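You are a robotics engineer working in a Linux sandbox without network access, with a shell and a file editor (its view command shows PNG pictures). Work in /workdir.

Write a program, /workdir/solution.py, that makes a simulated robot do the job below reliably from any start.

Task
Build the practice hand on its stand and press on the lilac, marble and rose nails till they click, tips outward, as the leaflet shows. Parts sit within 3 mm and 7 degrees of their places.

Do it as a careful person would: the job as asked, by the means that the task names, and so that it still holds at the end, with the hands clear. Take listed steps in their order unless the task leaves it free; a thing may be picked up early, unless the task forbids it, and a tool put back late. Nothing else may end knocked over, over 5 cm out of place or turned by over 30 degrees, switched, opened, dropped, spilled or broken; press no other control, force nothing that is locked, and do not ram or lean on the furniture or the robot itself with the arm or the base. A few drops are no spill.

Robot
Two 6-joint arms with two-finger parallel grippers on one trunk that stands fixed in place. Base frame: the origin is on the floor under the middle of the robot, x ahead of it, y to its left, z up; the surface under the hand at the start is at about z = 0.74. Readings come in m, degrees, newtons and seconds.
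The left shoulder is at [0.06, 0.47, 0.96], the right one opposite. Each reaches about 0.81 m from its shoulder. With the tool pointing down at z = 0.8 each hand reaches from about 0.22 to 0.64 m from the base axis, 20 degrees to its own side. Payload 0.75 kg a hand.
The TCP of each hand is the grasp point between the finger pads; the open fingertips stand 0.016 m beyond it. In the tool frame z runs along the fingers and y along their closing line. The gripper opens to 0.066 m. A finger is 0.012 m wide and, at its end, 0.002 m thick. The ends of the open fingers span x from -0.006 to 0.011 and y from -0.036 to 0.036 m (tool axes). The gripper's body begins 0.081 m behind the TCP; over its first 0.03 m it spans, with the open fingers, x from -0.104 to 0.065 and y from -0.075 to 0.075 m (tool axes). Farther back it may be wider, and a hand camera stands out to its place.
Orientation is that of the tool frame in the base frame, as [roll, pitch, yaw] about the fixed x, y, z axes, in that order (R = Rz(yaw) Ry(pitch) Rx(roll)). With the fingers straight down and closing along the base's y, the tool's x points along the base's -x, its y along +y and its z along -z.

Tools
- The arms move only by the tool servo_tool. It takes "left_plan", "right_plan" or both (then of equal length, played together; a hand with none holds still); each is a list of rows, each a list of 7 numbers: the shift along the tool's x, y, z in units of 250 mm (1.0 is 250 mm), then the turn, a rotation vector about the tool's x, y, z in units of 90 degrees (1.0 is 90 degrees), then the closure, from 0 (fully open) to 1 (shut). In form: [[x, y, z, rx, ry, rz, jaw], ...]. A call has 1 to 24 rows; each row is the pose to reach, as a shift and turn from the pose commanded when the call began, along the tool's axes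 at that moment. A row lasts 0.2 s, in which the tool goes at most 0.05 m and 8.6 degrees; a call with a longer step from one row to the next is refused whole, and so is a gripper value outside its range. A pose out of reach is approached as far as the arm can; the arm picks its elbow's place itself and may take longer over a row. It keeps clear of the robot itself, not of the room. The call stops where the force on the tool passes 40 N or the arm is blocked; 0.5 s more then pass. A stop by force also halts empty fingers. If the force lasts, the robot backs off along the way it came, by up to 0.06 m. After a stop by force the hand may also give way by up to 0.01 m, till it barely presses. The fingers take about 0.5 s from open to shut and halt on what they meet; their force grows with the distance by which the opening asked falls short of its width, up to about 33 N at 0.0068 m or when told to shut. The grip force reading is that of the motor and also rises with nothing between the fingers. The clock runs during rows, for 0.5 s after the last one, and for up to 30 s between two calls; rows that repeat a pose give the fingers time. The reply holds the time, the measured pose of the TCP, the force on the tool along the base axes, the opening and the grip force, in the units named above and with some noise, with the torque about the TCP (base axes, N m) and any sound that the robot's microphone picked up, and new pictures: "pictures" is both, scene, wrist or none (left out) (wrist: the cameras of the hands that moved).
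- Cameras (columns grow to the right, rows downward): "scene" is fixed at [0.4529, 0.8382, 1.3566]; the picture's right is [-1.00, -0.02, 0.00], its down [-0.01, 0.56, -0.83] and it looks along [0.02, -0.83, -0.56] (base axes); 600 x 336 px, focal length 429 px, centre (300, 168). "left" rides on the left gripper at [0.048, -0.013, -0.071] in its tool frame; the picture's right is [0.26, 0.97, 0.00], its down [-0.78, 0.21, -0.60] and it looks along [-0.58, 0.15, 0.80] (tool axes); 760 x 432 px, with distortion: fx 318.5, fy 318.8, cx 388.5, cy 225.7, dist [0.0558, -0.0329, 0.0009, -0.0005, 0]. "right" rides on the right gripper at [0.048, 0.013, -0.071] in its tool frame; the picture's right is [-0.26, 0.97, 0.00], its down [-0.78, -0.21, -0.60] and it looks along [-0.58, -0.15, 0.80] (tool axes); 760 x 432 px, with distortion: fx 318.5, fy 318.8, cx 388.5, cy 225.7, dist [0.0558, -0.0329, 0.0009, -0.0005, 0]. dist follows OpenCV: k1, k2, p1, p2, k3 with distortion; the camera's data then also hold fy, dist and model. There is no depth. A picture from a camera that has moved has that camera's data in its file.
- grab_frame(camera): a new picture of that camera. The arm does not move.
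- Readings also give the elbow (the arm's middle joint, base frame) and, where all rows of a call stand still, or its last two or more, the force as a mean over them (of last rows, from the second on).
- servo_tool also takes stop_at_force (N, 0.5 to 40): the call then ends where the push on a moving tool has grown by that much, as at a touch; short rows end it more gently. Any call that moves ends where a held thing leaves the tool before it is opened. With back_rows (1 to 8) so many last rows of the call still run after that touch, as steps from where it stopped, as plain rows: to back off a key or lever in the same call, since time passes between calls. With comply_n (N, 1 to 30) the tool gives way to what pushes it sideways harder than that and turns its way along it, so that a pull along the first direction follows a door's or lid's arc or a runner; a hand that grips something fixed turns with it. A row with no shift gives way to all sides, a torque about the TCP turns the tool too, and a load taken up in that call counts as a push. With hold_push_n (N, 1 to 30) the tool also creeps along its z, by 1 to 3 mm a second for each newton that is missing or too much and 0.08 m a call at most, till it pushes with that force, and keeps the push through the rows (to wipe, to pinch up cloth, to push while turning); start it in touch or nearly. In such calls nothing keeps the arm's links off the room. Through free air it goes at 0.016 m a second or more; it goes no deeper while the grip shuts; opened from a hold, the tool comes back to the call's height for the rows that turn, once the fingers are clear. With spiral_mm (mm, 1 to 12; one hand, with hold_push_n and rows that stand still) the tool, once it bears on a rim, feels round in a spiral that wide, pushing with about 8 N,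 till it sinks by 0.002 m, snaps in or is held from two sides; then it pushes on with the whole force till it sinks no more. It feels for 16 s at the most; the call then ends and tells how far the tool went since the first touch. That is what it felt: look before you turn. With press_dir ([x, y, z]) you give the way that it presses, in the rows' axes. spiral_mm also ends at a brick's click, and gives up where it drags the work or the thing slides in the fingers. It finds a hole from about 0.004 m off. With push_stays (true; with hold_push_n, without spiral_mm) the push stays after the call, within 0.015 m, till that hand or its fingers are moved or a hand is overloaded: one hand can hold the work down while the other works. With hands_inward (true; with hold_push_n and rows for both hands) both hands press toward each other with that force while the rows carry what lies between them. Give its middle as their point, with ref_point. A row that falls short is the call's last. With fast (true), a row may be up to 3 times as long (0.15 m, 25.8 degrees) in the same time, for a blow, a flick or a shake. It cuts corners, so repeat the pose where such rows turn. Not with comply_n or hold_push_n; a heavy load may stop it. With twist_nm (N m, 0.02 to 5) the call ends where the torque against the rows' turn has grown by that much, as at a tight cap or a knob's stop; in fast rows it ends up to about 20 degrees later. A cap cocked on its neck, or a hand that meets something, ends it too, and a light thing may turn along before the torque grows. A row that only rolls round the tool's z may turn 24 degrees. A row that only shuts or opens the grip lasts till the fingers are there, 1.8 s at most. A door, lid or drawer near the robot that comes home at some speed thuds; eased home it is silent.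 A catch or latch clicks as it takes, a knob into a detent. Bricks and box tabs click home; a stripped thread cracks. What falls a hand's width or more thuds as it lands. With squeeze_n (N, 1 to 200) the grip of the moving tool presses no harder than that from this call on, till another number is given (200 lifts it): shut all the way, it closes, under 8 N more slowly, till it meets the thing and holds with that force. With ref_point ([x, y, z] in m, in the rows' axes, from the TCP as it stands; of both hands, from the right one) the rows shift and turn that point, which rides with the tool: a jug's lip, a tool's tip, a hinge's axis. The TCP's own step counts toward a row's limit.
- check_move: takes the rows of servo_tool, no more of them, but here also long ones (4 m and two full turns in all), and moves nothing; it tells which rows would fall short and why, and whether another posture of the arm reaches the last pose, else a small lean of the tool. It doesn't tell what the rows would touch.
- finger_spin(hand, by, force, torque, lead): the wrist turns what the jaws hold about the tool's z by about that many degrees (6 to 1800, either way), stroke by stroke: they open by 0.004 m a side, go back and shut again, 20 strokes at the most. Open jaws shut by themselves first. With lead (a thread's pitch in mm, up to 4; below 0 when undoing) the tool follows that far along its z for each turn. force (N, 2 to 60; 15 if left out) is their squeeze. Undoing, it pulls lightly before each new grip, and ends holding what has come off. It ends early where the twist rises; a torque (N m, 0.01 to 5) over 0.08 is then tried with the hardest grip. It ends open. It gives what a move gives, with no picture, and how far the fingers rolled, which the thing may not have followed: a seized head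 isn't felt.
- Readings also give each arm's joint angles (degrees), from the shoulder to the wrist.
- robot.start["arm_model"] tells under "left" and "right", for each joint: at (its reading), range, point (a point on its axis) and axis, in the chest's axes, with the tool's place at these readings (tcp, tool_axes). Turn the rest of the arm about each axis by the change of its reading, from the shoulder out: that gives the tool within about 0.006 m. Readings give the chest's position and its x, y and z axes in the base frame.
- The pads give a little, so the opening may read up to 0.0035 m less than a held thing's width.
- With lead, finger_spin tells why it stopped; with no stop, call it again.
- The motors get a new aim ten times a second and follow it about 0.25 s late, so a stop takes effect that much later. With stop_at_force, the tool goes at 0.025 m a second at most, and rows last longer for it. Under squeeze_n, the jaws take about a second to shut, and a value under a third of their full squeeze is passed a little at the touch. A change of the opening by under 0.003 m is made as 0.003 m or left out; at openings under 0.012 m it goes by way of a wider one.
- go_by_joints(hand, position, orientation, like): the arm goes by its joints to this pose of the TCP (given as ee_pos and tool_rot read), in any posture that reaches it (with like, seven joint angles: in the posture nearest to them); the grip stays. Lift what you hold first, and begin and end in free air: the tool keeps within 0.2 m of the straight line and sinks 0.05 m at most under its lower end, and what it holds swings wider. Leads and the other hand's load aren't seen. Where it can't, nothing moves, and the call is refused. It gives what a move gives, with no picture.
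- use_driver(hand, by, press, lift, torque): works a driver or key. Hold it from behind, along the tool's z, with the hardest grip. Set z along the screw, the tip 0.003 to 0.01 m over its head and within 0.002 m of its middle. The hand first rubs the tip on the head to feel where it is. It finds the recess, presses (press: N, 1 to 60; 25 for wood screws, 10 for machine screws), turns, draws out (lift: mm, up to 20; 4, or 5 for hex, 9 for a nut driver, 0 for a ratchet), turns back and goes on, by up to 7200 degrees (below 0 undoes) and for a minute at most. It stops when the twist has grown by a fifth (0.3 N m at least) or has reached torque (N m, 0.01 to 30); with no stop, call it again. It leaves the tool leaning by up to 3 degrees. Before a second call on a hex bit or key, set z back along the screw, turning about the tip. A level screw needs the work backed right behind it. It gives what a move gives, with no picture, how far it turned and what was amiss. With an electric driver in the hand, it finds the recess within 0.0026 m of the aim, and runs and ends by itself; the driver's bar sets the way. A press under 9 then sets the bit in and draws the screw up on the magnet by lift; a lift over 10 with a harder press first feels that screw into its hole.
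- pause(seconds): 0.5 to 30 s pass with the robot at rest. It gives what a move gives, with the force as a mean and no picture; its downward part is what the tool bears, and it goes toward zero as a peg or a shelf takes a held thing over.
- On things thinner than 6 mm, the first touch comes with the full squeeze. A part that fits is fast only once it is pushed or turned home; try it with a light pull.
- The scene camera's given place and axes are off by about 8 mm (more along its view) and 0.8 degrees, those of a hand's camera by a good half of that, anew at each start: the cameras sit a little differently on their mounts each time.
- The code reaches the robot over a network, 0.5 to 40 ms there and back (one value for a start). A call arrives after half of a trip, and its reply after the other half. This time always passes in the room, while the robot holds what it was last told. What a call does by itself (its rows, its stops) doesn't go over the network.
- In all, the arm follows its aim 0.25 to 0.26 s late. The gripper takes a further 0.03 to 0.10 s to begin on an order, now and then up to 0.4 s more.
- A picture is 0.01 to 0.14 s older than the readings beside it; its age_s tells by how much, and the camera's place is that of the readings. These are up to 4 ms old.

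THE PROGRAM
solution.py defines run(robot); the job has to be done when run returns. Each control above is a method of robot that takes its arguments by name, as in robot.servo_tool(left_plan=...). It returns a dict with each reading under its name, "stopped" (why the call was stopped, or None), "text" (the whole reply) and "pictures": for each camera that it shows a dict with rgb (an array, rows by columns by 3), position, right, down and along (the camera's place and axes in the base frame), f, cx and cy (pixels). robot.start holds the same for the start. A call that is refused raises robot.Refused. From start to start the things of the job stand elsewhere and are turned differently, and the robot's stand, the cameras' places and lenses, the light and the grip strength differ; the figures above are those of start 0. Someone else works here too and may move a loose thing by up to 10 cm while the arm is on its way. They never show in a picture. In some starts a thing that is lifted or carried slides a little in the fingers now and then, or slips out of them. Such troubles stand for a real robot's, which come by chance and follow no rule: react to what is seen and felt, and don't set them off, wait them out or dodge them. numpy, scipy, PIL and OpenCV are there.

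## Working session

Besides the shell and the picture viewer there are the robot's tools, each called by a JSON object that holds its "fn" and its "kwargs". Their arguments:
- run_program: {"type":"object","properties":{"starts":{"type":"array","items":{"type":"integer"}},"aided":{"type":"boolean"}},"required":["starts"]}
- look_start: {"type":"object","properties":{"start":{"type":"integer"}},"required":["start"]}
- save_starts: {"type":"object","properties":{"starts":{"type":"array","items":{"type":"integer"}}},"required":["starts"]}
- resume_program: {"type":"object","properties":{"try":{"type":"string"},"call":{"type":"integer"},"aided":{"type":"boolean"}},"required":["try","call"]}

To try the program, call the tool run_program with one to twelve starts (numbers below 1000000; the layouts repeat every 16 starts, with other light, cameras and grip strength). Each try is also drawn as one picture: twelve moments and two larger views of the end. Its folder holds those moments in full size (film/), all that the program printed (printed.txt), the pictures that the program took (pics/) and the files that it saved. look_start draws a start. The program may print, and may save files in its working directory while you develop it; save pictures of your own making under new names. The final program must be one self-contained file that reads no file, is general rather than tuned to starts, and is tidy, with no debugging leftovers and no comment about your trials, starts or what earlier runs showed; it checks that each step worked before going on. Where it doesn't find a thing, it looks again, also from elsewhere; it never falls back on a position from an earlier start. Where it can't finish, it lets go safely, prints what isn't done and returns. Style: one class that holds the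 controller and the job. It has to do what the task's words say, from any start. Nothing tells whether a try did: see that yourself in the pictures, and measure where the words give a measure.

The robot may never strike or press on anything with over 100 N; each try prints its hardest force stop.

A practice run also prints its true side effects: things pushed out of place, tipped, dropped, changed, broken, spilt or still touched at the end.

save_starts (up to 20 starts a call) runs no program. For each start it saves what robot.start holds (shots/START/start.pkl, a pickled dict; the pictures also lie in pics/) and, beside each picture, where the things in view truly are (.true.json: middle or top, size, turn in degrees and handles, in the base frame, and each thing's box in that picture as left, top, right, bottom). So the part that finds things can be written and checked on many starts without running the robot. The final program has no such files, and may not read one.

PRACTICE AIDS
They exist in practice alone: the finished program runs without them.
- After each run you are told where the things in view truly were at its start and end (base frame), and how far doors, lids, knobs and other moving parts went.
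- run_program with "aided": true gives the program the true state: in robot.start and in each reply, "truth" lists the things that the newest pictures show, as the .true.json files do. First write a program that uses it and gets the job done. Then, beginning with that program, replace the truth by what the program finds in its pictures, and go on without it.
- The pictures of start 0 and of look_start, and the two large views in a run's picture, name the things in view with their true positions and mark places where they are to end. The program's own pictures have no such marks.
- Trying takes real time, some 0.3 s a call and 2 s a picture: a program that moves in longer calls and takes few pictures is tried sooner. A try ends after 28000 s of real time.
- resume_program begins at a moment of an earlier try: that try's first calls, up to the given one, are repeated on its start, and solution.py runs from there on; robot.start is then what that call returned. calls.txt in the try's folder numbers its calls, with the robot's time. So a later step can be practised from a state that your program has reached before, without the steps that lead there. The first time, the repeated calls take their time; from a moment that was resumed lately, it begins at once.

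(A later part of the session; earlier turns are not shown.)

```bash
cd /workdir; cat src/e_see.py src/f_plan.py
```

```text
    # ------------------------------------------------------------ knowing where things are
    # One Kalman filter holds the errors of both arms and cameras and the pose of each thing in its parent's frame.

    def forget_play(self, arm, kept):
        """The local part of an arm's error changes as the arm moves."""
        slots = arm.slots[15:21]
        arm.errors[15:21] *= kept
        self.doubt[slots] *= kept
        self.doubt[:, slots] *= kept
        self.doubt[slots, slots] += (1 - kept ** 2) * WOBBLE ** 2

    def trace(self, item):
        """Pose of an arm's tool or of a thing, and how the filter's state twists it."""
        A = np.zeros((6, len(self.doubt)))
        if item is None:
            return np.eye(4), A
        if item is self.left or item is self.right:
            A[:, item.slots] = self.error_basis(*self.chain(item, item.q))
            return self.tool(item), A
        T, A = self.trace(item.parent)
        A = adjoint(inv(item.T)) @ A
        A[:, item.slots] += np.eye(6)
        return T @ item.T, A

    def where(self, thing):
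        return self.trace(thing)[0]

    def trace_camera(self, arm):
        T, A = self.trace(arm)
        mount = arm.mount @ from_twist(arm.errors[21:])
        A = adjoint(inv(mount)) @ A
        A[:, arm.slots[21:]] += np.eye(6)
        return T @ mount, A

    def correct(self, A, H, pull, noise):
        """Takes in evidence (information H, pull) about the twists A @ state, which also have their own noise."""
        gain = self.doubt @ A.T @ inv(np.eye(len(H)) + H @ (A @ self.doubt @ A.T + noise))
        step = gain @ pull
        self.doubt -= gain @ H @ A @ self.doubt
        self.doubt = (self.doubt + self.doubt.T) / 2
        for arm in self.arms:
            arm.errors += step[arm.slots]
        for thing in self.known():
            thing.T = thing.T @ from_twist(step[thing.slots])

    def family(self, parent):
        """All things that move with a thing or an arm, or with None all those on the table."""
        children = [thing for thing in self.things if thing.T is not None and thing.parent is parent]
        return [member for child in children for member in (child, *self.family(child))]

    def known(self):
        return self.family(None) + self.family(self.left) + self.family(self.right)

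    def lose(self, thing):
        thing.last = apply(self.where(thing), thing.kind.body.centre)
        thing.T = thing.parent = None

    def loosen(self, thing, deviations, frame=None):
        """Allows for the thing having been moved, about its middle or about a frame given in its own."""
        about = adjoint(pose(thing.kind.body.centre) if frame is None else frame)
        self.doubt[np.ix_(thing.slots, thing.slots)] += about * deviations ** 2 @ about.T

    def declare(self, thing, T, deviations, parent=None, frame=None):
        """Starts afresh on where a thing is."""
        thing.T, thing.parent = T, parent
        self.doubt[thing.slots] = self.doubt[:, thing.slots] = 0
        self.loosen(thing, deviations, frame)

    def hand_over(self, thing, parent):
        """From now on the thing moves with this parent."""
        (T, A), (base, B) = self.trace(thing), self.trace(parent)
        thing.T, thing.parent = inv(base) @ T, parent
        change = np.eye(len(self.doubt))
        change[thing.slots] = A - adjoint(inv(thing.T)) @ B
        self.doubt = change @ self.doubt @ change.T

    def rest(self, thing):
        """If a thing seems to lie flat on the table, a board, the stand or a post, takes that as exact."""
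        T, A = self.trace(thing)
        A = (np.kron(np.eye(2), T[:3, :3]) @ A)[2:5]
        noise = np.diag([0.25 * MM, 0.5 * DEG, 0.5 * DEG]) ** 2
        doubt = A @ self.doubt @ A.T + noise
        tilt = np.cross(T[:3, 2], (0, 0, 1))[:2]
        gaps = [np.r_[TABLE + height * MM - T[2, 3], tilt] for height in thing.kind.lies]
        odds = np.array([gap @ solve(doubt, gap) for gap in gaps])
        if T[2, 2] > 0.9 and odds.min() < 9 and np.sum(odds < odds.min() + 6) == 1:
            self.correct(A, inv(noise), solve(noise, gaps[odds.argmin()]), 0)

    # ------------------------------------------------------------ seeing

    def snap(self, arm):
        reply = self.send(arm, [arm.aim], pictures='wrist')
        picture = reply['pictures'].get(arm.name) or self.robot.grab_frame(camera=arm.name)['pictures'][arm.name]
        arm.tint = arm.tint or camera_tint(picture['rgb'])
        view = develop(picture, arm.tint)
        view.arm = arm
        return view

    def jaws_in(self, camera, shapes, arms):
        return [(shapes[side], inv(camera) @ self.tool(arm) @ shift(y=side * arm.width / 2))
                for arm in arms for side in (1, -1)]

    def scene(self, camera, things):
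        """The jaws and these things in a camera's frame."""
        return self.jaws_in(camera, JAW_COVERS, self.arms) + [(thing.kind.body, inv(camera) @ self.where(thing)) for thing in things]

    def calibrate_camera(self, view):
        """Finds how the camera sits on its hand from the outline of the jaws."""
        arm = view.arm
        camera, camera_A = self.trace_camera(arm)
        tool, tool_A = self.trace(arm)
        jaws = self.jaws_in(camera, JAWS, [arm])
        A = np.vstack([adjoint(inv(T)) @ (adjoint(inv(camera) @ tool) @ tool_A - camera_A) for _, T in jaws])
        noise = np.diag(np.tile(spread(0.05, 0.05), 2) ** 2)
        fit = align(view, jaws, [], A @ self.doubt @ A.T + noise)
        self.correct(A, fit.H, fit.pull, noise)

    def match(self, view, things):
        """Fits things to a picture, from where they are believed to be."""
        camera, camera_A = self.trace_camera(view.arm)
        traced = [self.trace(thing) for thing in things]
        bodies = [(thing.kind.body, inv(camera) @ T) for thing, (T, _) in zip(things, traced)]
        A = np.vstack([own - adjoint(inv(T)) @ camera_A for (_, own), (_, T) in zip(traced, bodies)])
        noise = np.diag(np.tile(MODEL_SPREAD, len(things)) ** 2)
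        others = [thing for thing in self.known() if not any(thing is one for one in things)]
        fit = align(view, bodies, self.scene(camera, others), A @ self.doubt @ A.T + noise)
        fit.evidence = A, fit.H, fit.pull, noise
        return fit

    def observe(self, view):
        """Refines all that is known by a picture; notes for each thing whether it was there (None: not in view)."""
        camera = self.trace_camera(view.arm)[0]
        scene = self.scene(camera, self.known())
        things = []
        for thing, (body, T) in zip(self.known(), scene[4:]):
            thing.seen = None
            if len(outline(view, body, T, scene).J) >= 15:
                things.append(thing)
        while things:
            fit = self.match(view, things)
            for thing, hit, rim in zip(things, fit.hits, fit.rims):
                thing.hit, thing.shown, thing.seen = hit, rim.shown, hit > 0.4
            if all(thing.seen for thing in things):
                self.correct(*fit.evidence)
                break
            things = [thing for thing in things if thing.seen]
        for thing in self.known():
            if thing.seen is False and thing.shown > 0.6 and thing.parent is None and thing is not self.stand:
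                self.lose(thing)

    def look(self, arm):
        view = self.snap(arm)
        if arm.load:
            self.follow_load(view)
        self.observe(view)
        self.discover(view)
        return view

    def try_pose(self, view, thing, T, deviations, parent=None, frame=None):
        """How well a picture bears out a thing at about this pose; changes nothing."""
        kept = thing.T, thing.parent, self.doubt.copy()
        self.declare(thing, T, deviations, parent, frame)
        fit = self.match(view, [thing, *self.family(thing)])
        rim = fit.rims[0]
        score = np.mean([hit for hit, own in zip(fit.hits, fit.rims) if len(own.J) > 15]) if len(rim.J) > 15 else 0
        if thing.kind is STAND and score and len(fit.rims) == 1:
            marks = rim.tone == GREY
            found = nearest_edge(*find_edges(view, rim, 4), np.zeros(len(marks)), 2.0)[1][marks]
            score = min(score, 0.2 + found.sum() / max(len(found), 20))
        middle = apply(inv(self.trace_camera(view.arm)[0]) @ self.where(thing) @ from_twist(fit.twists[0]), thing.kind.body.centre)
        thing.T, thing.parent, self.doubt = kept
        return Bag(score=score, shown=rim.shown, T=T, fitted=T @ from_twist(fit.twists[0]), kind=thing.kind, middle=middle)

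    def follow_load(self, view):
        """Allows for a held thing having slid or swung between the pads."""
        arm, thing = view.arm, view.arm.load
        pads, play = inv(thing.T) @ TIP, spread((3, 0.4, 3), (1, 6, 1))
        self.loosen(thing, play / 3, pads)
        hit = self.match(view, [thing]).hits[0]
        if hit < max(thing.hit - 0.06, 0.45):
            slides = [shift(x=x) @ TIP @ spin('y', swing) @ inv(TIP) for x, swing in product((0, 7, -7), (0, 15, -15))]
            best = max((self.try_pose(view, thing, slide @ thing.T, play, arm, pads) for slide in slides), key=lambda trial: trial.score)
            if best.score > hit + 0.05:
                self.declare(thing, best.fitted, play / 2, arm, pads)

    def discover(self, view):
        """Looks in a picture for things that have not been found."""
        for group in GROUPS:
            camera = self.trace_camera(view.arm)[0]
            lost = [thing for thing in self.things if thing.T is None and thing.kind.group == group]
            scene = self.scene(camera, [thing for thing in self.known() if thing.kind.group not in ('stand', 'board')])
            trials = []
            for thing in {thing.kind.name: thing for thing in lost}.values():
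                for T in candidates(view, camera, scene, thing.kind, 5 if group in ('finger', 'nail') else 2, self.leaflet):
                    variants = [np.eye(4)] + (thing.kind.variants if group != 'finger' else [])
                    trials.append(max((self.try_pose(view, thing, T @ variant, thing.kind.doubt) for variant in variants),
                                      key=lambda trial: trial.score))
            taken = []
            for trial in sorted(trials, key=lambda trial: -trial.score):
                apart = [norm(np.cross(trial.middle, other)) / norm(other) for other in taken]
                if trial.score < 0.5 or min(apart, default=1) < (0.1 if group == 'board' else 0.014):
                    continue
                taken.append(trial.middle)
                thing = next((thing for thing in lost if thing.kind is trial.kind and thing.T is None), None)
                if thing and trial.shown > (0.9 if group in ('finger', 'nail') else 0.4):
                    self.adopt(view, thing, trial)

    def adopt(self, view, thing, trial):
        self.declare(thing, trial.T, thing.kind.doubt)
        self.correct(*self.match(view, [thing]).evidence)
        thing.seen, thing.hit, thing.shown = True, trial.score, trial.shown
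        if thing is self.stand and self.leaflet is None:
            self.leaflet = thing.T[:2, 3] + (0.12, 0.03)
    # ------------------------------------------------------------ planning

    def other(self, arm):
        return self.left if arm is self.right else self.right

    def room(self, points, obstacles):
        """Least distance (mm) of points from the obstacles."""
        least = 0.1
        for body, T in obstacles:
            near = points[norm(points - apply(T, body.centre), axis=1) < body.radius + 0.02]
            if len(near):
                least = min(least, distance_to(body, apply(inv(T), near)))
        return least / MM

    def obstacles(self, but=None):
        """Body and pose of all known things, but for one and what is on it."""
        ignored = [but, *self.family(but)] if but else []
        return [(thing.kind.body, self.where(thing)) for thing in self.known() if not any(thing is one for one in ignored)]

    def stretch(self, arm, wrists):
        """How awkward places of the wrist are to reach."""
        reach = norm(wrists - arm.points[1], axis=-1)
        return np.where((reach > REACH) | (reach < 0.2), np.inf, (np.maximum(reach - 0.54, 0) / 0.02) ** 2)

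    def strain(self, arm, tool, width, obstacles, own=()):
        """How awkward a tool pose is, with jaws so wide; infinite where it is out of reach or meets something."""
        stretch = self.stretch(arm, apply(tool, WRIST))
        if np.isinf(stretch):
            return np.inf
        housing, jaws = apply(tool, HOUSING), apply(tool, jaw_points(width))
        housing_room = min(self.room(housing, [*obstacles, *own]), (housing[:, 2].min() - TABLE) / MM - 4)
        jaw_room = self.room(jaws, obstacles)
        q = self.joints_for(arm, tool) if housing_room > 2 and jaw_room > -1.5 else None
        if q is None:
            return np.inf
        into_leaflet = housing[:, 0] - max(0.55 if self.leaflet is None else self.leaflet[0], tool[0, 3] + 0.02) - 0.4 * (housing[:, 2] - TABLE)
        margins = np.minimum(q - arm.limits[:, 0], arm.limits[:, 1] - q) / DEG
        return stretch + (max(0, 20 - housing_room) / 6) ** 2 + max(0, 2 - jaw_room) ** 2 + (max(0, into_leaflet.max()) / 0.01) ** 2 + \
            np.sum((np.maximum(0, 20 - margins) / 10) ** 2) + (max(0, 30 - q[4] / DEG) / 10) ** 2

    def strains(self, thing, grips, T):
        """The strain for each arm and grip on a thing at a pose."""
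        obstacles, body, width = self.obstacles(thing), thing.kind.body, min(thing.kind.width + 6, 66)
        return np.array([[self.strain(arm, T @ grip.T, width, obstacles, [(body, T)]) for grip in grips] for arm in self.arms])

    def cheapest(self, costs, grips):
        k, g = np.unravel_index(costs.argmin(), costs.shape)
        return Bag(cost=costs[k, g], arm=self.arms[k], grip=grips[g], put=None)

    def seat_of(self, step):
        """Where a part belongs, also before what it goes on is there."""
        return (self.where(step.on.thing) if step.on.done else self.seat_of(step.on)) @ step.seat

    def fitting_costs(self, step, thing):
        """For each arm and grip, how awkward it is to fit the part with it."""
        seat, grips = self.seat_of(step), thing.kind.grips
        costs = np.array([np.inf if grip.askew else grip.cost + grip.crowding for grip in grips]) + self.strains(thing, grips, seat)
        wrists = np.array([apply(seat @ shift(*step.fit.way[0]) @ grip.T, WRIST) for grip in grips])
        return np.where([np.isinf(self.stretch(arm, wrists)) for arm in self.arms], np.inf, costs)

    def plan(self, step, thing):
        """The arm and grip to take a part with; put is where the tool sets it down if that grip cannot fit it."""
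        T, grips, give = self.where(thing), thing.kind.grips, self.fitting_costs(step, thing)
        roll = 90 * round(np.arctan2(-T[2, 0], T[2, 2]) / (90 * DEG)) if thing.kind.group == 'finger' else 0
        side, righting = np.eye(4), np.eye(4)
        if roll:
            # a finger that lies on its side is gripped from one side and laid down from the other
            grips = [grip for grip in grips if grip.shallow]
            side, righting = spin('y', 18 * np.sign(roll) - roll), shift(z=1.5) @ spin('y', -50 * np.sign(roll))
        take = self.strains(thing, grips, T @ side)
        best = Bag(cost=np.inf, grip=grips[0]) if roll else self.cheapest(take + give, grips)
        if best.cost > RELAY_COST + 3 and not self.engaged(step, thing):
            relay = self.plan_relay(thing, grips, take + [grip.cost for grip in grips], give, righting)
            best = min(best, relay, key=lambda plan: plan.cost)
        best.hold = side @ best.grip.T
        return best

    def free_places(self, thing):
        """Poses at which a part would lie on a flat, empty spot."""
        grid, body = 0.004, thing.kind.body
        xs, ys = np.arange(self.table_edge + 0.012, self.leaflet[0], grid), np.arange(-0.3, 0.4, grid)
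        floor = np.stack(np.broadcast_arrays(xs[:, None], ys, TABLE), -1)
        eye = np.array([0.4, 0, 20.0])
        others = [(own, inv(pose(eye)) @ T) for own, T in self.obstacles(thing)]
        heights = np.maximum((1 - first_met(others, floor.reshape(-1, 3) - eye)[0]) * (eye[2] - TABLE), 0).reshape(floor.shape[:2])
        for board in (board for board in self.known() if board.kind is FINGER_BOARD):
            heights[np.abs(apply(inv(board.T), floor)[..., :2]).max(2) < 0.105] = 1
        heights = np.pad(heights, 1, constant_values=1)
        low, high = body.points.min(0) - 0.012, body.points.max(0) + 0.012
        footprint = box(np.linspace(low[0], high[0], 12), np.linspace(low[1], high[1], 16), (0,))
        places = []
        for x, y, yaw in product(xs[::4], ys[::6], range(0, 360, 30)):
            T = pose((x, y, TABLE)) @ spin('z', yaw) @ pose(-body.centre * (1, 1, 0))
            cells = np.clip(np.round((apply(T, footprint)[:, :2] - (xs[0], ys[0])) / grid).astype(int) + 1, 0, np.array(heights.shape) - 1)
            under = heights[cells[:, 0], cells[:, 1]]
            if under.max() < 0.012 and np.ptp(under) < 0.0015:
                places.append(above(T, (under.max() - body.points[:, 2].min()) / MM))
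        return np.array(places).reshape(-1, 4, 4)

    def plan_relay(self, thing, grips, take, give, righting=np.eye(4)):
        """Finds a place to set a part down, from which it can be taken with a grip that fits it."""
        places, obstacles, width = self.free_places(thing), self.obstacles(thing), min(thing.kind.width + 10, 66)
        legs = []
        for costs, tools in (take, [righting @ grip.T for grip in grips]), (give, [grip.T for grip in thing.kind.grips]):
            wrists = np.einsum('pij,gj->pgi', places[:, :3, :3], [apply(T, WRIST) for T in tools]) + places[:, None, :3, 3]
            rough = np.stack([self.stretch(arm, wrists) for arm in self.arms], 1) + costs
            legs.append((rough.reshape(len(places), costs.size), costs, tools))
        best = Bag(cost=np.inf, grip=grips[0])
        detour = 3 * norm(places[:, :3, 3] - self.where(thing)[:3, 3], axis=1)
        bounds = RELAY_COST + detour + sum(rough.min(1) for rough, _, _ in legs)
        for p in np.argsort(bounds)[:300]:
            if bounds[p] >= best.cost - 1:
                break
            choices = []
            for rough, costs, tools in legs:
                options = [np.unravel_index(i, costs.shape) for i in np.argsort(rough[p])[:4]]
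                choices.append(min((costs[k, g] + self.strain(self.arms[k], places[p] @ tools[g], width, obstacles), k, g) for k, g in options))
            cost, k, g = choices[0]
            cost += choices[1][0] + detour[p] + RELAY_COST
            if cost < best.cost:
                best = Bag(cost=cost, arm=self.arms[k], grip=grips[g], put=places[p] @ righting @ grips[g].T)
        return best

    def plan_hold(self, arm, busy):
        """A pose in which shut jaws hold the palm down, clear of the other hand at its poses."""
        palm = self.steps['palm'].thing
        T, obstacles = self.where(palm), self.obstacles(palm) + self.family_shapes(palm) + [(OTHER_HAND, tool) for tool in busy]
        bounds = [hold.cost + self.stretch(arm, apply(T @ hold.T, WRIST)) for hold in PALM_HOLDS]
        best = Bag(cost=np.inf)
        for k in np.argsort(bounds):
            if bounds[k] >= best.cost:
                break
            tool = T @ PALM_HOLDS[k].T
            cost = PALM_HOLDS[k].cost + max(self.strain(arm, above(tool, mm), 0, obstacles, [(PALM.body, T)]) for mm in (0, 30))
            if cost < best.cost:
                best = Bag(cost=cost, T=PALM_HOLDS[k].T)
        return best

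    def family_shapes(self, thing):
        return [(member.kind.body, self.where(member)) for member in self.family(thing)]

    def best_stand_shift(self):
        """How far to pull the stand so that both arms reach the work on it."""
        T, obstacles = self.where(self.stand), self.obstacles(self.stand)
        jobs = [(self.seat_of(step), [grip for grip in step.kind.grips if not grip.askew], self.arms) for step in self.work()]
        jobs += [(self.seat_of(self.steps['palm']), PALM_HOLDS, [arm]) for arm in self.arms]
        jobs = [(np.array([apply(seat @ grip.T, WRIST) for grip in grips]), [grip.cost for grip in grips], arms) for seat, grips, arms in jobs]
        plate = apply(T, box(np.linspace(-90, 90, 19), np.linspace(-100, 100, 21), (3,)) * MM)

        def cost(move):
            effort = sum(min(30, *((self.stretch(arm, wrists + move) + costs).min() for arm in arms)) for wrists, costs, arms in jobs)
            overlap = max(0, -min(self.room(plate + move * share, obstacles) for share in (0.3, 0.6, 1)))
            strip = ((plate + move)[:, 0].min() - self.table_edge) / MM
            return effort + 3 * overlap + max(0, -strip) + np.clip(80 - strip, 0, 40) / 2 + (3 + norm(move) / 0.012) * move.any()

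        return min((np.array([x, y, 0]) * MM for x in range(0, -181, -15) for y in (0, 10, -10, 20, -20, 35, -35)), key=cost)

    def vantage(self, arm, target, distance, yaw):
        """A pose from which the camera looks down at the target, at about this heading, or None."""
        best = np.inf, None
        for turn, pitch in product((0, 25, -25, 50, -50), (-20, -5, 10, 25)):
            T = self.aim_camera(arm, spin('z', yaw + turn) @ spin('y', -pitch) @ DOWN, target, distance)
            cost = (turn / 40) ** 2 + ((pitch + 15) / 25) ** 2
            if cost < best[0]:
                best = min(best, (cost + self.strain(arm, T, 66, []), T), key=lambda option: option[0])
        return best[1]

    def aim_camera(self, arm, turn, target, distance):
        """The pose with this turn from which the camera shows the target clear of the jaws."""
        sight = np.array([-0.42, 0.1 * arm.side, 0.9])
        return pose(target - turn[:3, :3] @ (sight / norm(sight) * distance + arm.mount[:3, 3]), turn[:3, :3])
```

```bash
cd /workdir; cat src/g_handle.py src/h_job.py src/z_run.py
```

```text
    # ------------------------------------------------------------ handling

    def travel(self, arm, goal):
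        """Takes the hand and its load to a pose, no higher over the things on the way than is safe."""
        start, ends = self.tool(arm), (arm.q, self.joints_for(arm, goal))
        if ends[1] is None:
            raise Setback('out of reach')
        points = np.vstack([HOUSING, jaw_points(arm.width)[::3]])
        if arm.load:
            points = np.vstack([points, apply(arm.load.T, arm.load.kind.body.points)])
        obstacles = self.obstacles(arm.load)
        way = [start] + [self.true_chain(arm, q)[0] for q in self.straight(arm, *ends, 12)]
        lowest = np.array([apply(T, points)[:, 2].min() for T in way])
        for height in TABLE + np.arange(30, 130, 10) * MM:
            raised = [above(T, max(height - low, 0) / MM) for T, low in zip(way, lowest)]
            if all(self.room(apply(T, points), obstacles) > 12 for T in raised):
                break
        path = [arm.q]
        for T in [*raised[:-1:3], raised[-1], goal]:
            q = self.joints_for(arm, T, path[-1])
            if q is not None and np.abs(q - path[-1]).max() > 0.05 * DEG:
                path += self.straight(arm, path[-1], q, 30)
        self.drive(arm, path[1:] + [ends[1]])

    def rise(self, arm, mm):
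        """Lifts the hand straight up, or draws it back if it cannot reach that."""
        T = self.tool(arm)
        for goal in above(T, mm), above(T, mm / 2) @ shift(z=-mm / 2), T @ shift(z=-mm):
            if self.joints_for(arm, goal, arm.q) is not None:
                return self.move(arm, goal, 8)

    def park(self, arm):
        goal = pose((0.31, 0.36 * arm.side, 0.95)) @ DOWN
        if norm(self.tool(arm)[:3, 3] - goal[:3, 3]) > 0.05:
            self.travel(arm, goal)

    def inspect(self, target, distance, yaw=0, arm=None):
        """Looks down at a place, with the given arm or the nearer one."""
        nearer = self.left if target[1] > 0 else self.right
        for arm in [arm] if arm else (nearer, self.other(nearer)):
            goal = self.vantage(arm, np.array([*target[:2], TABLE + 0.01]), distance, -arm.side * yaw)
            if goal is not None:
                self.park(self.other(arm))
                if not arm.load:
                    self.set_jaws(arm, 66)
                self.travel(arm, goal)
                return self.look(arm)

    def opening(self, tool, thing):
        """The widest that the jaws should open around a thing without touching its neighbours."""
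        widths = np.minimum(thing.kind.width + np.array([14, 11, 8, 6]), 66)
        return next((width for width in widths if self.room(apply(tool, jaw_points(width)), self.obstacles(thing)) > 1.5), widths[-1])

    def confirm(self, thing, expected):
        """Makes sure that the last look showed a thing about where it was expected."""
        if thing.T is not None and not thing.seen and thing.shown > 0.25:
            self.lose(thing)
        if thing.T is None or np.any(np.abs(to_twist(inv(expected) @ self.where(thing))) > spread(9, 12)):
            raise Setback(f'the {thing.kind.name} is not where it was')
        if thing.parent is None and thing is not self.stand:
            self.rest(thing)

    def grasp(self, thing, plan):
        """Takes hold of a thing, looking at it twice on the way."""
        arm, expected = plan.arm, self.where(thing)
        self.park(self.other(arm))
        self.set_jaws(arm, 66)
        hover = self.aim_camera(arm, expected @ plan.hold, apply(expected, thing.kind.body.centre), 0.155 + thing.kind.body.radius / 3)
        self.travel(arm, hover if self.joints_for(arm, hover) is not None else above(expected @ plan.hold, 50))
        self.loosen(thing, spread((2, 2, 0.5), (1, 1, 3)))
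        view = self.look(arm)
        if thing.T is not None and thing.parent is None and thing is not self.stand:
            self.reconsider(view, thing)
        self.confirm(thing, expected)
        tool = self.where(thing) @ plan.hold
        height = next((mm for mm in (22, 30, 38) if self.room(apply(above(tool, mm), jaw_points(66)), self.obstacles()) > 6), 46)
        self.move(arm, above(tool, height), 10)
        self.look(arm)
        self.confirm(thing, expected)
        tool = self.where(thing) @ plan.hold
        self.set_jaws(arm, 45 if plan.grip.askew else self.opening(tool, thing))
        self.settle(arm, above(tool, height - 6), within=(1, 1, 3))
        self.move(arm, above(tool, 2), 5)
        self.settle(arm, tool, TIP[:3, 3], (0.8, 0.8, 0.7), tries=6)
        self.set_jaws(arm, 0)
        if not (arm.width > 8 and (plan.grip.askew or thing is self.stand or abs(arm.width + 1.5 - thing.kind.width) < 4)):
            self.set_jaws(arm, arm.width + 25)
            raise Setback(f'the jaws did not close on the {thing.kind.name} as they should')
        self.hand_over(thing, arm)
        self.loosen(thing, spread((0.7, 1.5, 0.7), (2, 1.5, 2.5)), inv(thing.T) @ TIP)
        arm.load = thing

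    def reconsider(self, view, thing):
        """Tries whether a close picture shows a thing turned otherwise, or another kind of finger."""
        T, kind = thing.T, thing.kind
        own = self.try_pose(view, thing, T, kind.doubt / 2)
        rivals = [self.try_pose(view, thing, T @ variant, kind.doubt / 2) for variant in kind.variants]
        best = max(rivals, key=lambda trial: trial.score)
        if best.score > own.score + 0.02 and best.score > 0.5:
            self.adopt(view, thing, best)

    def let_go(self, arm, parent=None, rise=35):
        thing = arm.load
        self.relax(arm)
        width = 66 if thing is self.stand else max(self.opening(self.tool(arm), thing), arm.width + 7)
        arm.load = None
        self.hand_over(thing, parent)
        self.set_jaws(arm, width)
        self.rise(arm, rise)
        self.set_jaws(arm, 66)

    def put_down(self, arm, tool):
        """Sets the held part down with the tool at this pose and finds out how it lies."""
        thing = arm.load
        self.travel(arm, above(tool, 12))
        self.settle(arm, above(tool, 8), within=(3, 3, 1.5), tries=3)
        self.move(arm, above(tool, 1), 4)
        self.settle(arm, above(tool, 0.5), TIP[:3, 3], (3, 3, 1), tries=3)
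        self.let_go(arm)
        self.lose(thing)
        self.inspect(thing.last, 0.19, 30, arm)

    def set_aside(self, arm, step):
        """Puts a part down that cannot be fitted as it is held."""
        thing = arm.load
        take = np.array([[0 if one is arm else np.inf] for one in self.arms])
        plan = self.plan_relay(thing, [Bag(T=inv(thing.T))], take, np.minimum(self.fitting_costs(step, thing), 50))
        if np.isinf(plan.cost):
            low = apply(self.where(thing), thing.kind.body.points)
            drop = next(mm for mm in range(400) if self.room(low - (0, 0, mm * MM), self.obstacles(thing)) < 3 or low[:, 2].min() - mm * MM < TABLE)
            plan.put = above(self.tool(arm), -drop)
        self.put_down(arm, plan.put)
    # ------------------------------------------------------------ the job

    def work(self):
        return list(self.steps.values())[1:]

    def survey(self):
        """Looks over the table from several sides with each hand, which also calibrates the arms."""
        xs, votes = np.arange(0.14, 0.42, 0.002), 0
        self.park(self.left)
        for arm in (self.right, self.left):
            for x, y, distance, yaw, pitch in SURVEY:
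                self.set_jaws(arm, 66 if yaw else 20)
                turn = spin('z', yaw * arm.side) @ spin('y', -pitch) @ DOWN
                self.travel(arm, self.aim_camera(arm, turn, (x, y * arm.side, TABLE), distance))
                view = self.snap(arm)
                self.calibrate_camera(view)
                self.observe(view)
                self.discover(view)
                camera = self.trace_camera(arm)[0]
                votes = votes + edge_votes(view, camera, self.scene(camera, self.known()), xs)
            self.park(arm)
        self.table_edge = xs[votes >= 0.6 * votes.max()].max()
        for thing in self.known():
            if thing.kind.group not in ('stand', 'board'):
                self.rest(thing)

    def find(self, kind):
        """The loose things of a kind; if none is known, looks where one was last and then all over the table."""
        def found():
            return [thing for thing in self.known() if thing.kind is kind and not any(step.thing is thing and step.done for step in self.work())]

        lasts = [thing.last for thing in self.things if thing.kind is kind and thing.T is None and thing.last is not None]
        places = list(product((0.33, 0.46, 0.58), (0.04, -0.12, -0.26, -0.4, 0.2, 0.36)))
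        if lasts:
            places.sort(key=lambda place: norm(place - lasts[0][:2]))
        views = [(last, distance, yaw) for last in lasts for distance, yaw in ((0.26, 0), (0.22, 80), (0.22, -60))]
        for target, distance, yaw in views + [(place, 0.26, yaw) for yaw in (10, 80) for place in places]:
            if found():
                break
            self.inspect(target, distance, yaw)
        if not found():
            raise LookupError(f'no {kind.name} is to be seen')
        return found()

    def place_stand(self):
        """Pulls the stand nearer by its key if the work on it would be hard to reach."""
        self.find(STAND)
        move = self.best_stand_shift()
        if move.any():
            T = self.where(self.stand)
            costs = sum(self.strains(self.stand, STAND.grips, at) for at in (T, pose(move) @ T)) + [grip.cost for grip in STAND.grips]
            plan = self.cheapest(costs, STAND.grips)
            if np.isfinite(plan.cost):
                plan.hold = plan.grip.T
                self.grasp(self.stand, plan)
                self.move(plan.arm, pose(move * (1 + 0.005 / norm(move))) @ self.tool(plan.arm), 5)
                self.let_go(plan.arm)
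                self.declare(self.stand, pose([*self.stand.T[:2, 3], TABLE]) @ spin('z', heading(self.stand.T)), FLAT / 2)
                self.review(plan.arm)

    def misfit(self, step, thing):
        """A part's shift (mm) and turn (degrees) from its seat."""
        return to_twist(inv(self.seat_of(step)) @ self.where(thing)) / spread(1, 1)

    def engaged(self, step, thing):
        """Whether a finger has its peg in its socket."""
        off = self.misfit(step, thing)
        return step.kind.group == 'finger' and -step.fit.depth + 2 < off[1] < 5 and norm(off[[0, 2]]) < 5 and norm(off[3:]) < 15

    def fetch(self, step):
        """Takes the part for a step in a grip that can fit it, by way of a free spot if need be."""
        for _ in range(4):
            things = self.find(step.kind)
            things = [thing for thing in things if self.engaged(step, thing)] or things
            thing, plan = min(((thing, self.plan(step, thing)) for thing in things), key=lambda option: option[1].cost)
            if np.isinf(plan.cost):
                self.lose(thing)
                raise Setback(f'the {thing.kind.name} cannot be gripped as it lies')
            self.grasp(thing, plan)
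            if plan.put is None:
                return plan.arm
            self.put_down(plan.arm, plan.put)
        raise Setback(f'the {step.kind.name} does not come to lie as it should')

    def station(self, step, arm, offset):
        """The tool pose that has the held part this far (mm) from its seat."""
        return self.seat_of(step) @ shift(*offset) @ inv(arm.load.T)

    def align(self, step, arm, offset, across, along, tries):
        """Brings the engaging point of the held part to a station, to so many millimetres across and along its way."""
        self.settle(arm, self.station(step, arm, offset), apply(arm.load.T, np.array(step.fit.point) * MM),
                    np.where(step.fit.out, along, across), self.seat_of(step)[:3, :3], tries)

    def watch(self, arm, play=0.0):
        """Looks at the held part and the stand, which may have slid by so many millimetres."""
        self.loosen(self.stand, spread((play, play, 0), (0, 0, play / 2)))
        self.look(arm)
        if not any(thing.seen for thing in (self.stand, *self.family(self.stand))):
            raise Setback('the stand is not where it was')
        if arm.load.seen is False:
            raise Setback(f'the {arm.load.kind.name} is not in the jaws as it was')

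    def present(self, step, arm):
        """Carries the held part to the last station before its seat."""
        self.rise(arm, 15)
        self.look(arm)
        self.travel(arm, self.station(step, arm, step.fit.way[0]))
        self.watch(arm, 1)
        self.move(arm, self.station(step, arm, step.fit.way[1]))
        self.watch(arm)

    def nudge(self, step):
        """Where to try next (mm across the way) after a part has not gone in."""
        a, b = ((0, 0), (0, 0), (0, 1), (0, -1), (1, 0), (-1, 0))[step.failures % 6]
        return 1.3 * np.array([a, b * abs(step.fit.out[2]), b * abs(step.fit.out[1])])

    def slide_in(self, step, arm):
        """Slides the held cradle bar, palm or finger into its seat."""
        out, depth, nudge = step.fit.out, step.fit.depth, self.nudge(step)
        if not self.engaged(step, arm.load):
            self.present(step, arm)
            self.align(step, arm, out * (depth + 2) + nudge, 0.5, 1, 10)
            self.move(arm, self.station(step, arm, out * (depth - 3.5) + nudge), 3)
            self.align(step, arm, out * (depth - 3.5) + nudge, 0.7, 3, 3)
            self.move(arm, self.station(step, arm, out * (depth - 8)), 3)
            self.watch(arm, 2.5)
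            off = self.misfit(step, arm.load)
            if (off[:3] + np.cross(off[3:] * DEG, step.fit.point)) @ out > depth - 3.5:
                self.move(arm, self.station(step, arm, step.fit.way[1]))
                raise Setback(f'the {step.name} did not go in')
        for _ in range(3):
            self.move(arm, self.station(step, arm, -out), 3)
            if step.kind is CRADLE:
                for force in (5, 10):
                    self.press(arm, self.station(step, arm, (0, 0, 0)), TIP[:3, 3], force)
                self.relax(arm)
            self.watch(arm, 1.5)
            off = self.misfit(step, arm.load)
            if (off[:3] + np.cross(off[3:] * DEG, step.fit.point)) @ out < 1:
                break
        self.let_go(arm, step.on.thing)

    def hold_palm(self, arm, busy):
        """Holds the palm down, as a push on a fingertip would lever it off its key."""
        hold, palm = self.plan_hold(arm, busy), self.steps['palm'].thing
        if np.isinf(hold.cost):
            raise Setback('the other hand cannot reach the palm')
        self.set_jaws(arm, 66)
        self.travel(arm, above(self.where(palm) @ hold.T, 30))
        self.look(arm)
        self.set_jaws(arm, 0)
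        goal = self.where(palm) @ hold.T
        self.move(arm, above(goal, 3), 5)
        self.settle(arm, above(goal, 1.5), TIP[:3, 3], (2, 2, 1.5), tries=4)
        for force in (6, 12, 18):
            self.press(arm, goal, TIP[:3, 3], force)

    def press_on(self, step, arm):
        """Presses the held nail onto its finger till it clicks."""
        helper, nail, nudge = self.other(arm), arm.load, self.nudge(step)
        self.present(step, arm)
        self.hold_palm(helper, [self.station(step, arm, (0, 0, mm)) for mm in (0, 30)])
        self.watch(arm, 0.7)
        self.align(step, arm, nudge + (0, 0, 3), 0.5, 1, 10)
        clicks, goal = self.clicks, self.station(step, arm, nudge)
        for force in (2, 4, 6, 8, 11, 14, 17, 20, 23, 26, 29, 32):
            if self.press(arm, goal, apply(nail.T, (0, 3 * MM, 0)), force) > 4.5 or self.clicks > clicks:
                break
        if self.clicks == clicks:
            raise Setback(f'the {step.name} did not click')
        step.thing, step.done = nail, True
        self.let_go(arm, step.on.thing)
        self.relax(helper)
        self.rise(helper, 30)
        self.park(helper)

    def sits(self, step):
        """Whether a part was seen in its seat, as far as the last look showed it."""
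        off = self.misfit(step, step.thing)
        return step.thing.seen is not False and norm(off[:3]) < 2.5 and norm(off[3:]) < 5

    def install(self, step):
        arm = next((arm for arm in self.arms if arm.load), None) or self.fetch(step)
        thing = arm.load
        if step.kind.group == 'nail':
            self.press_on(step, arm)
        else:
            self.slide_in(step, arm)
        step.thing = thing
        self.loosen(thing, spread(1, 2))
        self.loosen(self.stand, spread((1, 1, 0), (0, 0, 0.5)))
        self.look(arm)
        if not step.done and not self.sits(step):
            self.review(arm)
            if not self.sits(step):
                self.undo(step)
                raise Setback(f'the {step.name} does not sit in its place')
        step.done = True

    def undo(self, step):
        """Takes a part as loose again."""
        step.done = False
        if step.thing.seen is False:
            self.lose(step.thing)
        else:
            self.hand_over(step.thing, None)

    def review(self, arm=None, yaw=45):
        """Looks at the stand and all that is on it from farther away."""
        if self.stand.T is not None:
            self.loosen(self.stand, FLAT / 3)
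            for thing in self.family(self.stand):
                self.loosen(thing, spread(0.7, 1))
            self.inspect(apply(self.where(self.stand), (0, -0.03, 0)), 0.24, yaw, arm)
            if not any(thing.seen for thing in (self.stand, *self.family(self.stand))):
                self.lose(self.stand)
        self.find(STAND)

    def recover(self, step):
        """Gets both hands clear after a setback; keeps a part in the jaws only for a second try."""
        for arm in sorted(self.arms, key=lambda arm: not arm.load):
            self.relax(arm)
            if arm.load is self.stand:
                self.let_go(arm)
            elif arm.load and self.engaged(step, arm.load):
                self.let_go(arm)
            elif apply(self.tool(arm), TIP[:3, 3])[2] < TABLE + 0.075:
                self.rise(arm, 30)
        for arm in self.arms:
            if arm.load and (arm.load.seen is False or step.failures % 3 == 0):
                self.park(self.other(arm))
                self.set_aside(arm, step)
        self.review()

    def attempt(self, step, action):
        """Tries something till it works, up to a limit."""
        troubled = False
        for _ in range(10):
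            try:
                if troubled:
                    self.recover(step)
                if troubled and step.done and step.on:
                    return
                return action()
            except Setback as trouble:
                print(f'{step.name}: {trouble}')
                step.failures += 1
                troubled = True
        raise LookupError(f'the {step.name} could not be put in place')

    def run(self):
        try:
            self.survey()
            self.attempt(self.steps['stand'], self.place_stand)
            for step in self.work():
                self.attempt(step, lambda: self.install(step))
        except LookupError as trouble:
            print(trouble)
        for arm in self.arms:
            self.park(arm)
        missing = [step.name for step in self.work() if not step.done]
        print('Not done: ' + ', '.join(missing) if missing else 'The hand is built and all five nails have clicked.')
def run(robot):
    HandBuilder(robot).run()
```

```bash
cd /workdir; cat dv.py show.py devrun.py ed.py build.sh
```

```text
"""Dev helpers on top of job.py"""
import sys,pickle,time,glob,json,re
sys.path.insert(0,'/workdir')
from job import *
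import job
np.set_printoptions(precision=1,suppress=True,linewidth=170)
MD=np.array([1000]*3+[57.3]*3)
NAMES={'stand':'hand stand','cradle bar':'purple cradle bar','palm':'practice palm','long finger':'long practice finger','medium finger':'medium practice finger','short finger':'short practice finger','thumb':'practice thumb'}
def truth_of(s):
    T={}
    for f in glob.glob(f'/workdir/shots/{s%16}/pics/*.true.json'):
        for t in json.load(open(f))['things']: T[t['name']+str(t['centre'])]=t
    return list(T.values())
def compare(b,truth):
    o=[]
    for t in b.things:
        if t.T is None: o.append(t.kind.name+' LOST');continue
        T=b.where(t);c=apply(T,t.kind.body.centre);c_=[x for x in truth if x['name']==NAMES.get(t.kind.name,t.kind.name)]
        if not c_: continue
        x=min(c_,key=lambda x:norm(c-x['centre']));d=(c-x['centre'])*1e3;per=180 if t.kind.group=='board' else 360
        o.append('%s %.0f,%.0f,%.0f|%.0f|t%.0f/%d'%(t.kind.name[:6],*d,(heading(T)-x['yaw']+per/2)%per-per/2,np.degrees(np.arccos(T[2,2])),x['tilt']))
    return '  '.join(o)
def overlay(b,view,sc=1,crop=None,gap=2.5,tag=''):
    cam=b.trace_camera(view.arm)[0];scene=b.scene(cam,b.known())
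    im=np.clip(view.rgb,0,255).astype(np.uint8);x0,y0,x1,y1=crop or (0,0,760,432)
    im=cv2.warpAffine(im,np.array([[1/sc,0,x0+.5/sc-.5],[0,1/sc,y0+.5/sc-.5]]),(int((x1-x0)*sc),int((y1-y0)*sc)),flags=cv2.INTER_CUBIC|cv2.WARP_INVERSE_MAP)
    jaws=b.jaws_in(cam,JAWS,[view.arm])
    for k,(body,T) in enumerate(scene[4:]+jaws):
        n=len(scene)-4;r=outline(view,body,T,scene if k<n else jaws,gap/min(sc,1.5)*1.3)
        col=(0,255,255) if k>=n else (0,255,0) if getattr(b.known()[k],'seen',None) is not False else (255,0,0)
        for q in np.round((r.pixels-[x0,y0]+.5)*sc-.5).astype(int):
            if 0<=q[0]<im.shape[1] and 0<=q[1]<im.shape[0]: im[q[1]:q[1]+1+(sc>2),q[0]:q[0]+1+(sc>2)]=col
    im=np.ascontiguousarray(im[::-1,::-1]);cv2.putText(im,tag,(3,12),0,.45,(255,255,0),1,cv2.LINE_AA);return im
def grid(ims,n,fn='/workdir/v/a.png'):
    ims=list(ims)
    while len(ims)%n: ims.append(np.zeros_like(ims[0]))
    cv2.imwrite(fn,np.vstack([np.hstack(ims[i:i+n]) for i in range(0,len(ims),n)])[...,::-1])
def hits(b): return ' '.join('%s:%.2f/%.1f'%(t.kind.name[:4],t.hit,t.shown) for t in b.known() if getattr(t,'seen',None) is not None)
class Tap:
    """Counts calls, keeps pictures."""
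    def __init__(s,robot,n=0): s.r=robot;s.start=robot.start;s.Refused=robot.Refused;s.n=n;s.say=print
    def __getattr__(s,name):
        f=getattr(s.r,name)
        def g(**k):
            s.n+=1;r=f(**k);extra=[l for l in r['text'].split('\n') if not re.match(r'(t:|(left|right)_[a-z_ ]+:|(left|right) joints allow|chest|truth|picture|stops so far: \d+, the hardest at \d+ N$|taken)',l)]
            if extra: getattr(s,'say')('   >>',' | '.join(extra)[:200])
            return r
        return g
import io,traceback
SHARED=list({id(k):k for k in KINDS}.values())+list(FITS.values())
class Pk(pickle.Pickler):
    def persistent_id(s,o): return next((i for i,k in enumerate(SHARED) if k is o),None) if isinstance(o,Bag) else None
class Un(pickle.Unpickler):
    def persistent_load(s,i): return SHARED[i]
def dump(b):
    f=io.BytesIO();Pk(f).dump({k:v for k,v in b.__dict__.items() if k not in('robot','reply') and not callable(v)});return f.getvalue()
def undump(s,robot=None):
    b=HandBuilder.__new__(HandBuilder);b.__dict__.update(Un(io.BytesIO(s)).load());b.robot=robot
    for name,kind,on,seat in STEPS: b.steps[name].seat=seat
    return b
def save(b,name,quiet=False):
    pickle.dump((b.robot.n,dump(b)),open(name+'.ck','wb'))
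    if not quiet: print('checkpoint',name,b.robot.n)
def load(robot,path):
    n,s=pickle.load(open(glob.glob('/workdir/runs/'+path.replace('/','*/')+'.ck')[0],'rb'));b=undump(s,Tap(robot,n));b.reply=robot.start;return watch(b)
def watch(b):
    """Saves the state before each picture, for replay, and logs the main moves."""
    snap=b.snap
    def snap2(arm):
        v=snap(arm);v.n=b.robot.n;p=dict(b.reply['pictures'][arm.name]);p['rgb']=cv2.imencode('.png',p['rgb'])[1];pickle.dump((dump(b),arm.name,p,b.reply.get('truth')),open('s%04d.pkl'%v.n,'wb'));return v
    b.snap=snap2;log=open('log.txt','w');t0=time.time()
    def say(*a): print('%4d %4.0fs'%(b.robot.n,time.time()-t0),*a,file=log,flush=True)
    b.say=b.robot.say=say
    def wrap(name,before=None,after=None):
        f=getattr(b,name)
        def g(*a,**k):
            if before: before(*a,**k)
            try: r=f(*a,**k)
            except Setback as e:
                if not hasattr(e,'told'): e.told=1;say('  !! in',name,e)
                raise
            if after: after(r,*a,**k)
            return r
        setattr(b,name,g)
    def mis():
        st=getattr(b,'now',None);t=st and next((a.load for a in b.arms if a.load),st.thing)
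        return ' | off %s'%b.misfit(b.steps[st.name],t) if t and t.T is not None and b.stand.T is not None and st.on and t.kind is st.kind and norm(b.misfit(st,t)[:3])<60 else ''
    def start(st):
        if not st.failures: save(b,st.name.replace(' ','_'),True)
        b.now=st;say('== '+st.name,'failures',st.failures)
    wrap('install',start,lambda r,st:say('== DONE',st.name,b.misfit(st,st.thing)))
    wrap('look',after=lambda r,arm:say('  look',arm.name[0],hits(b),mis()))
    wrap('grasp',lambda t,p:say('grasp',t.kind.name,p.arm.name,'cost %.0f'%p.cost,'lean %.0f'%np.degrees(np.arccos(-(b.where(t)@p.hold)[2,2])),'at',b.where(t)[:3,3]*1e3,'relay' if p.put is not None else ''),lambda r,t,p:say('  width',p.arm.width,tw(p.hold@t.T)))
    wrap('put_down',lambda a,T:say('put_down',(T@TIP)[:3,3]*1e3))
    wrap('align',after=lambda r,*a:say('  aligned',mis()))
    wrap('press',after=lambda r,arm,g,p,f:say('  press',arm.name[0],f,'sunk %.1f'%r,np.array(b.reply[arm.name+'_ft_force']),mis()))
    for n in('recover','review','hold_palm','let_go','set_aside','present'): wrap(n,lambda *a,n=n,**k:say(n))
    wrap('slide_in',lambda st,a:st.failures or save(b,st.name.replace(' ','_')+'_held',True));wrap('press_on',lambda st,a:st.failures or save(b,st.name.replace(' ','_')+'_held',True))
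    wrap('fetch');wrap('best_stand_shift',after=lambda r:say('shift',r*1e3))
    wrap('survey',after=lambda r:(save(b,'survey',True),say('edge %.3f'%b.table_edge,compare(b,truth_of(int(os.getcwd().split('start')[1]))))))
    return b
import os
def replay(path):
    s,h,p,tr=pickle.load(open(path,'rb'));b=undump(s);arm=getattr(b,h)
    if p['rgb'].ndim<3: p['rgb']=cv2.imdecode(p['rgb'],1)
    v=develop(p,arm.tint);v.arm=arm;v.truth=tr;return b,v
def tw(T): return to_twist(T)*MD
def sd(b,A): return np.sqrt(np.diag(A@b.doubt@A.T))*MD
def get(b,kind,k=0): return [t for t in b.things if t.kind is kind][k]
from dv import *
# show.py run scale cols crop|- n...   overlays after observing
run=glob.glob('/workdir/runs/'+sys.argv[1]+'*')[0];sc=float(sys.argv[2]);crop=None if sys.argv[4]=='-' else tuple(map(int,sys.argv[4].split(',')));ims=[]
F=sorted(glob.glob(run+'/s*.pkl'));num=lambda f:int(f[-8:-4]);raw='raw' in sys.argv;sel=[]
for a in sys.argv[5:]:
    if a=='raw': continue
    x,_,y=a.partition('-');sel+=[f for f in F if int(x)<=num(f)<=int(y or x)]
for f in sel:
    b,v=replay(f)
    if raw:
        for t in b.things: t.T=None
    else: v.arm.load and b.follow_load(v);b.observe(v);print(num(f),hits(b))
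    ims.append(overlay(b,v,sc,crop,tag=str(num(f))))
grid(ims,int(sys.argv[3]))
import sys; sys.path.insert(0,'/workdir')
from dv import *
def run(robot):
    watch(HandBuilder(Tap(robot))).run()
import os;os.chdir('/workdir')
def sub(f,a,b):
    s=open('src/'+f).read();assert s.count(a)==1,(f,a,s.count(a));open('src/'+f,'w').write(s.replace(a,b))
def between(f,a,z,b):
    s=open('src/'+f).read();assert s.count(a)==1,(f,a,s.count(a));i=s.index(a);j=s.index(z,i+1) if z else len(s);open('src/'+f,'w').write(s[:i]+b+s[j:])
#!/bin/bash
cd /workdir; python3 - <<'P'
import glob
parts=[open(f).read().rstrip('\n') for f in sorted(glob.glob('src/*.py'))]
out=parts[0]
for p in parts[1:]: out+=('\n\n' if p.startswith('    ') else '\n\n\n')+p
open('job.py','w').write(out+'\n')
P
```

```bash
cd /workdir; sed -n 28,45p runs/030_start15/calls.txt | cut -c1-400; python3 show.py 030 1 2 - 31 33 44 48
```

```text
28 75.2 s servo_tool
29 80.3 s servo_tool
30 86.4 s servo_tool
31 87.1 s servo_tool
32 90.3 s servo_tool
33 91.0 s servo_tool
34 92.3 s servo_tool
35 93.8 s servo_tool
36 95.7 s servo_tool
37 97.3 s servo_tool
38 98.8 s servo_tool
39 100.4 s servo_tool
40 101.6 s servo_tool
41 103.8 s servo_tool
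42 104.9 s servo_tool
43 109.2 s servo_tool
44 110.0 s servo_tool
45 116.1 s servo_tool
31 stan:0.87/0.7 crad:0.58/1.0 palm:0.82/0.8
33 stan:0.87/0.1 crad:0.57/0.8 palm:0.73/0.3
44 stan:0.79/1.1 fing:0.31/0.4 palm:0.40/0.3 palm:0.79/0.3 long:0.72/0.8 medi:0.37/0.5 shor:0.61/0.6 thum:0.62/0.7
48 stan:0.87/0.1 crad:0.56/0.8 palm:0.78/0.3
```

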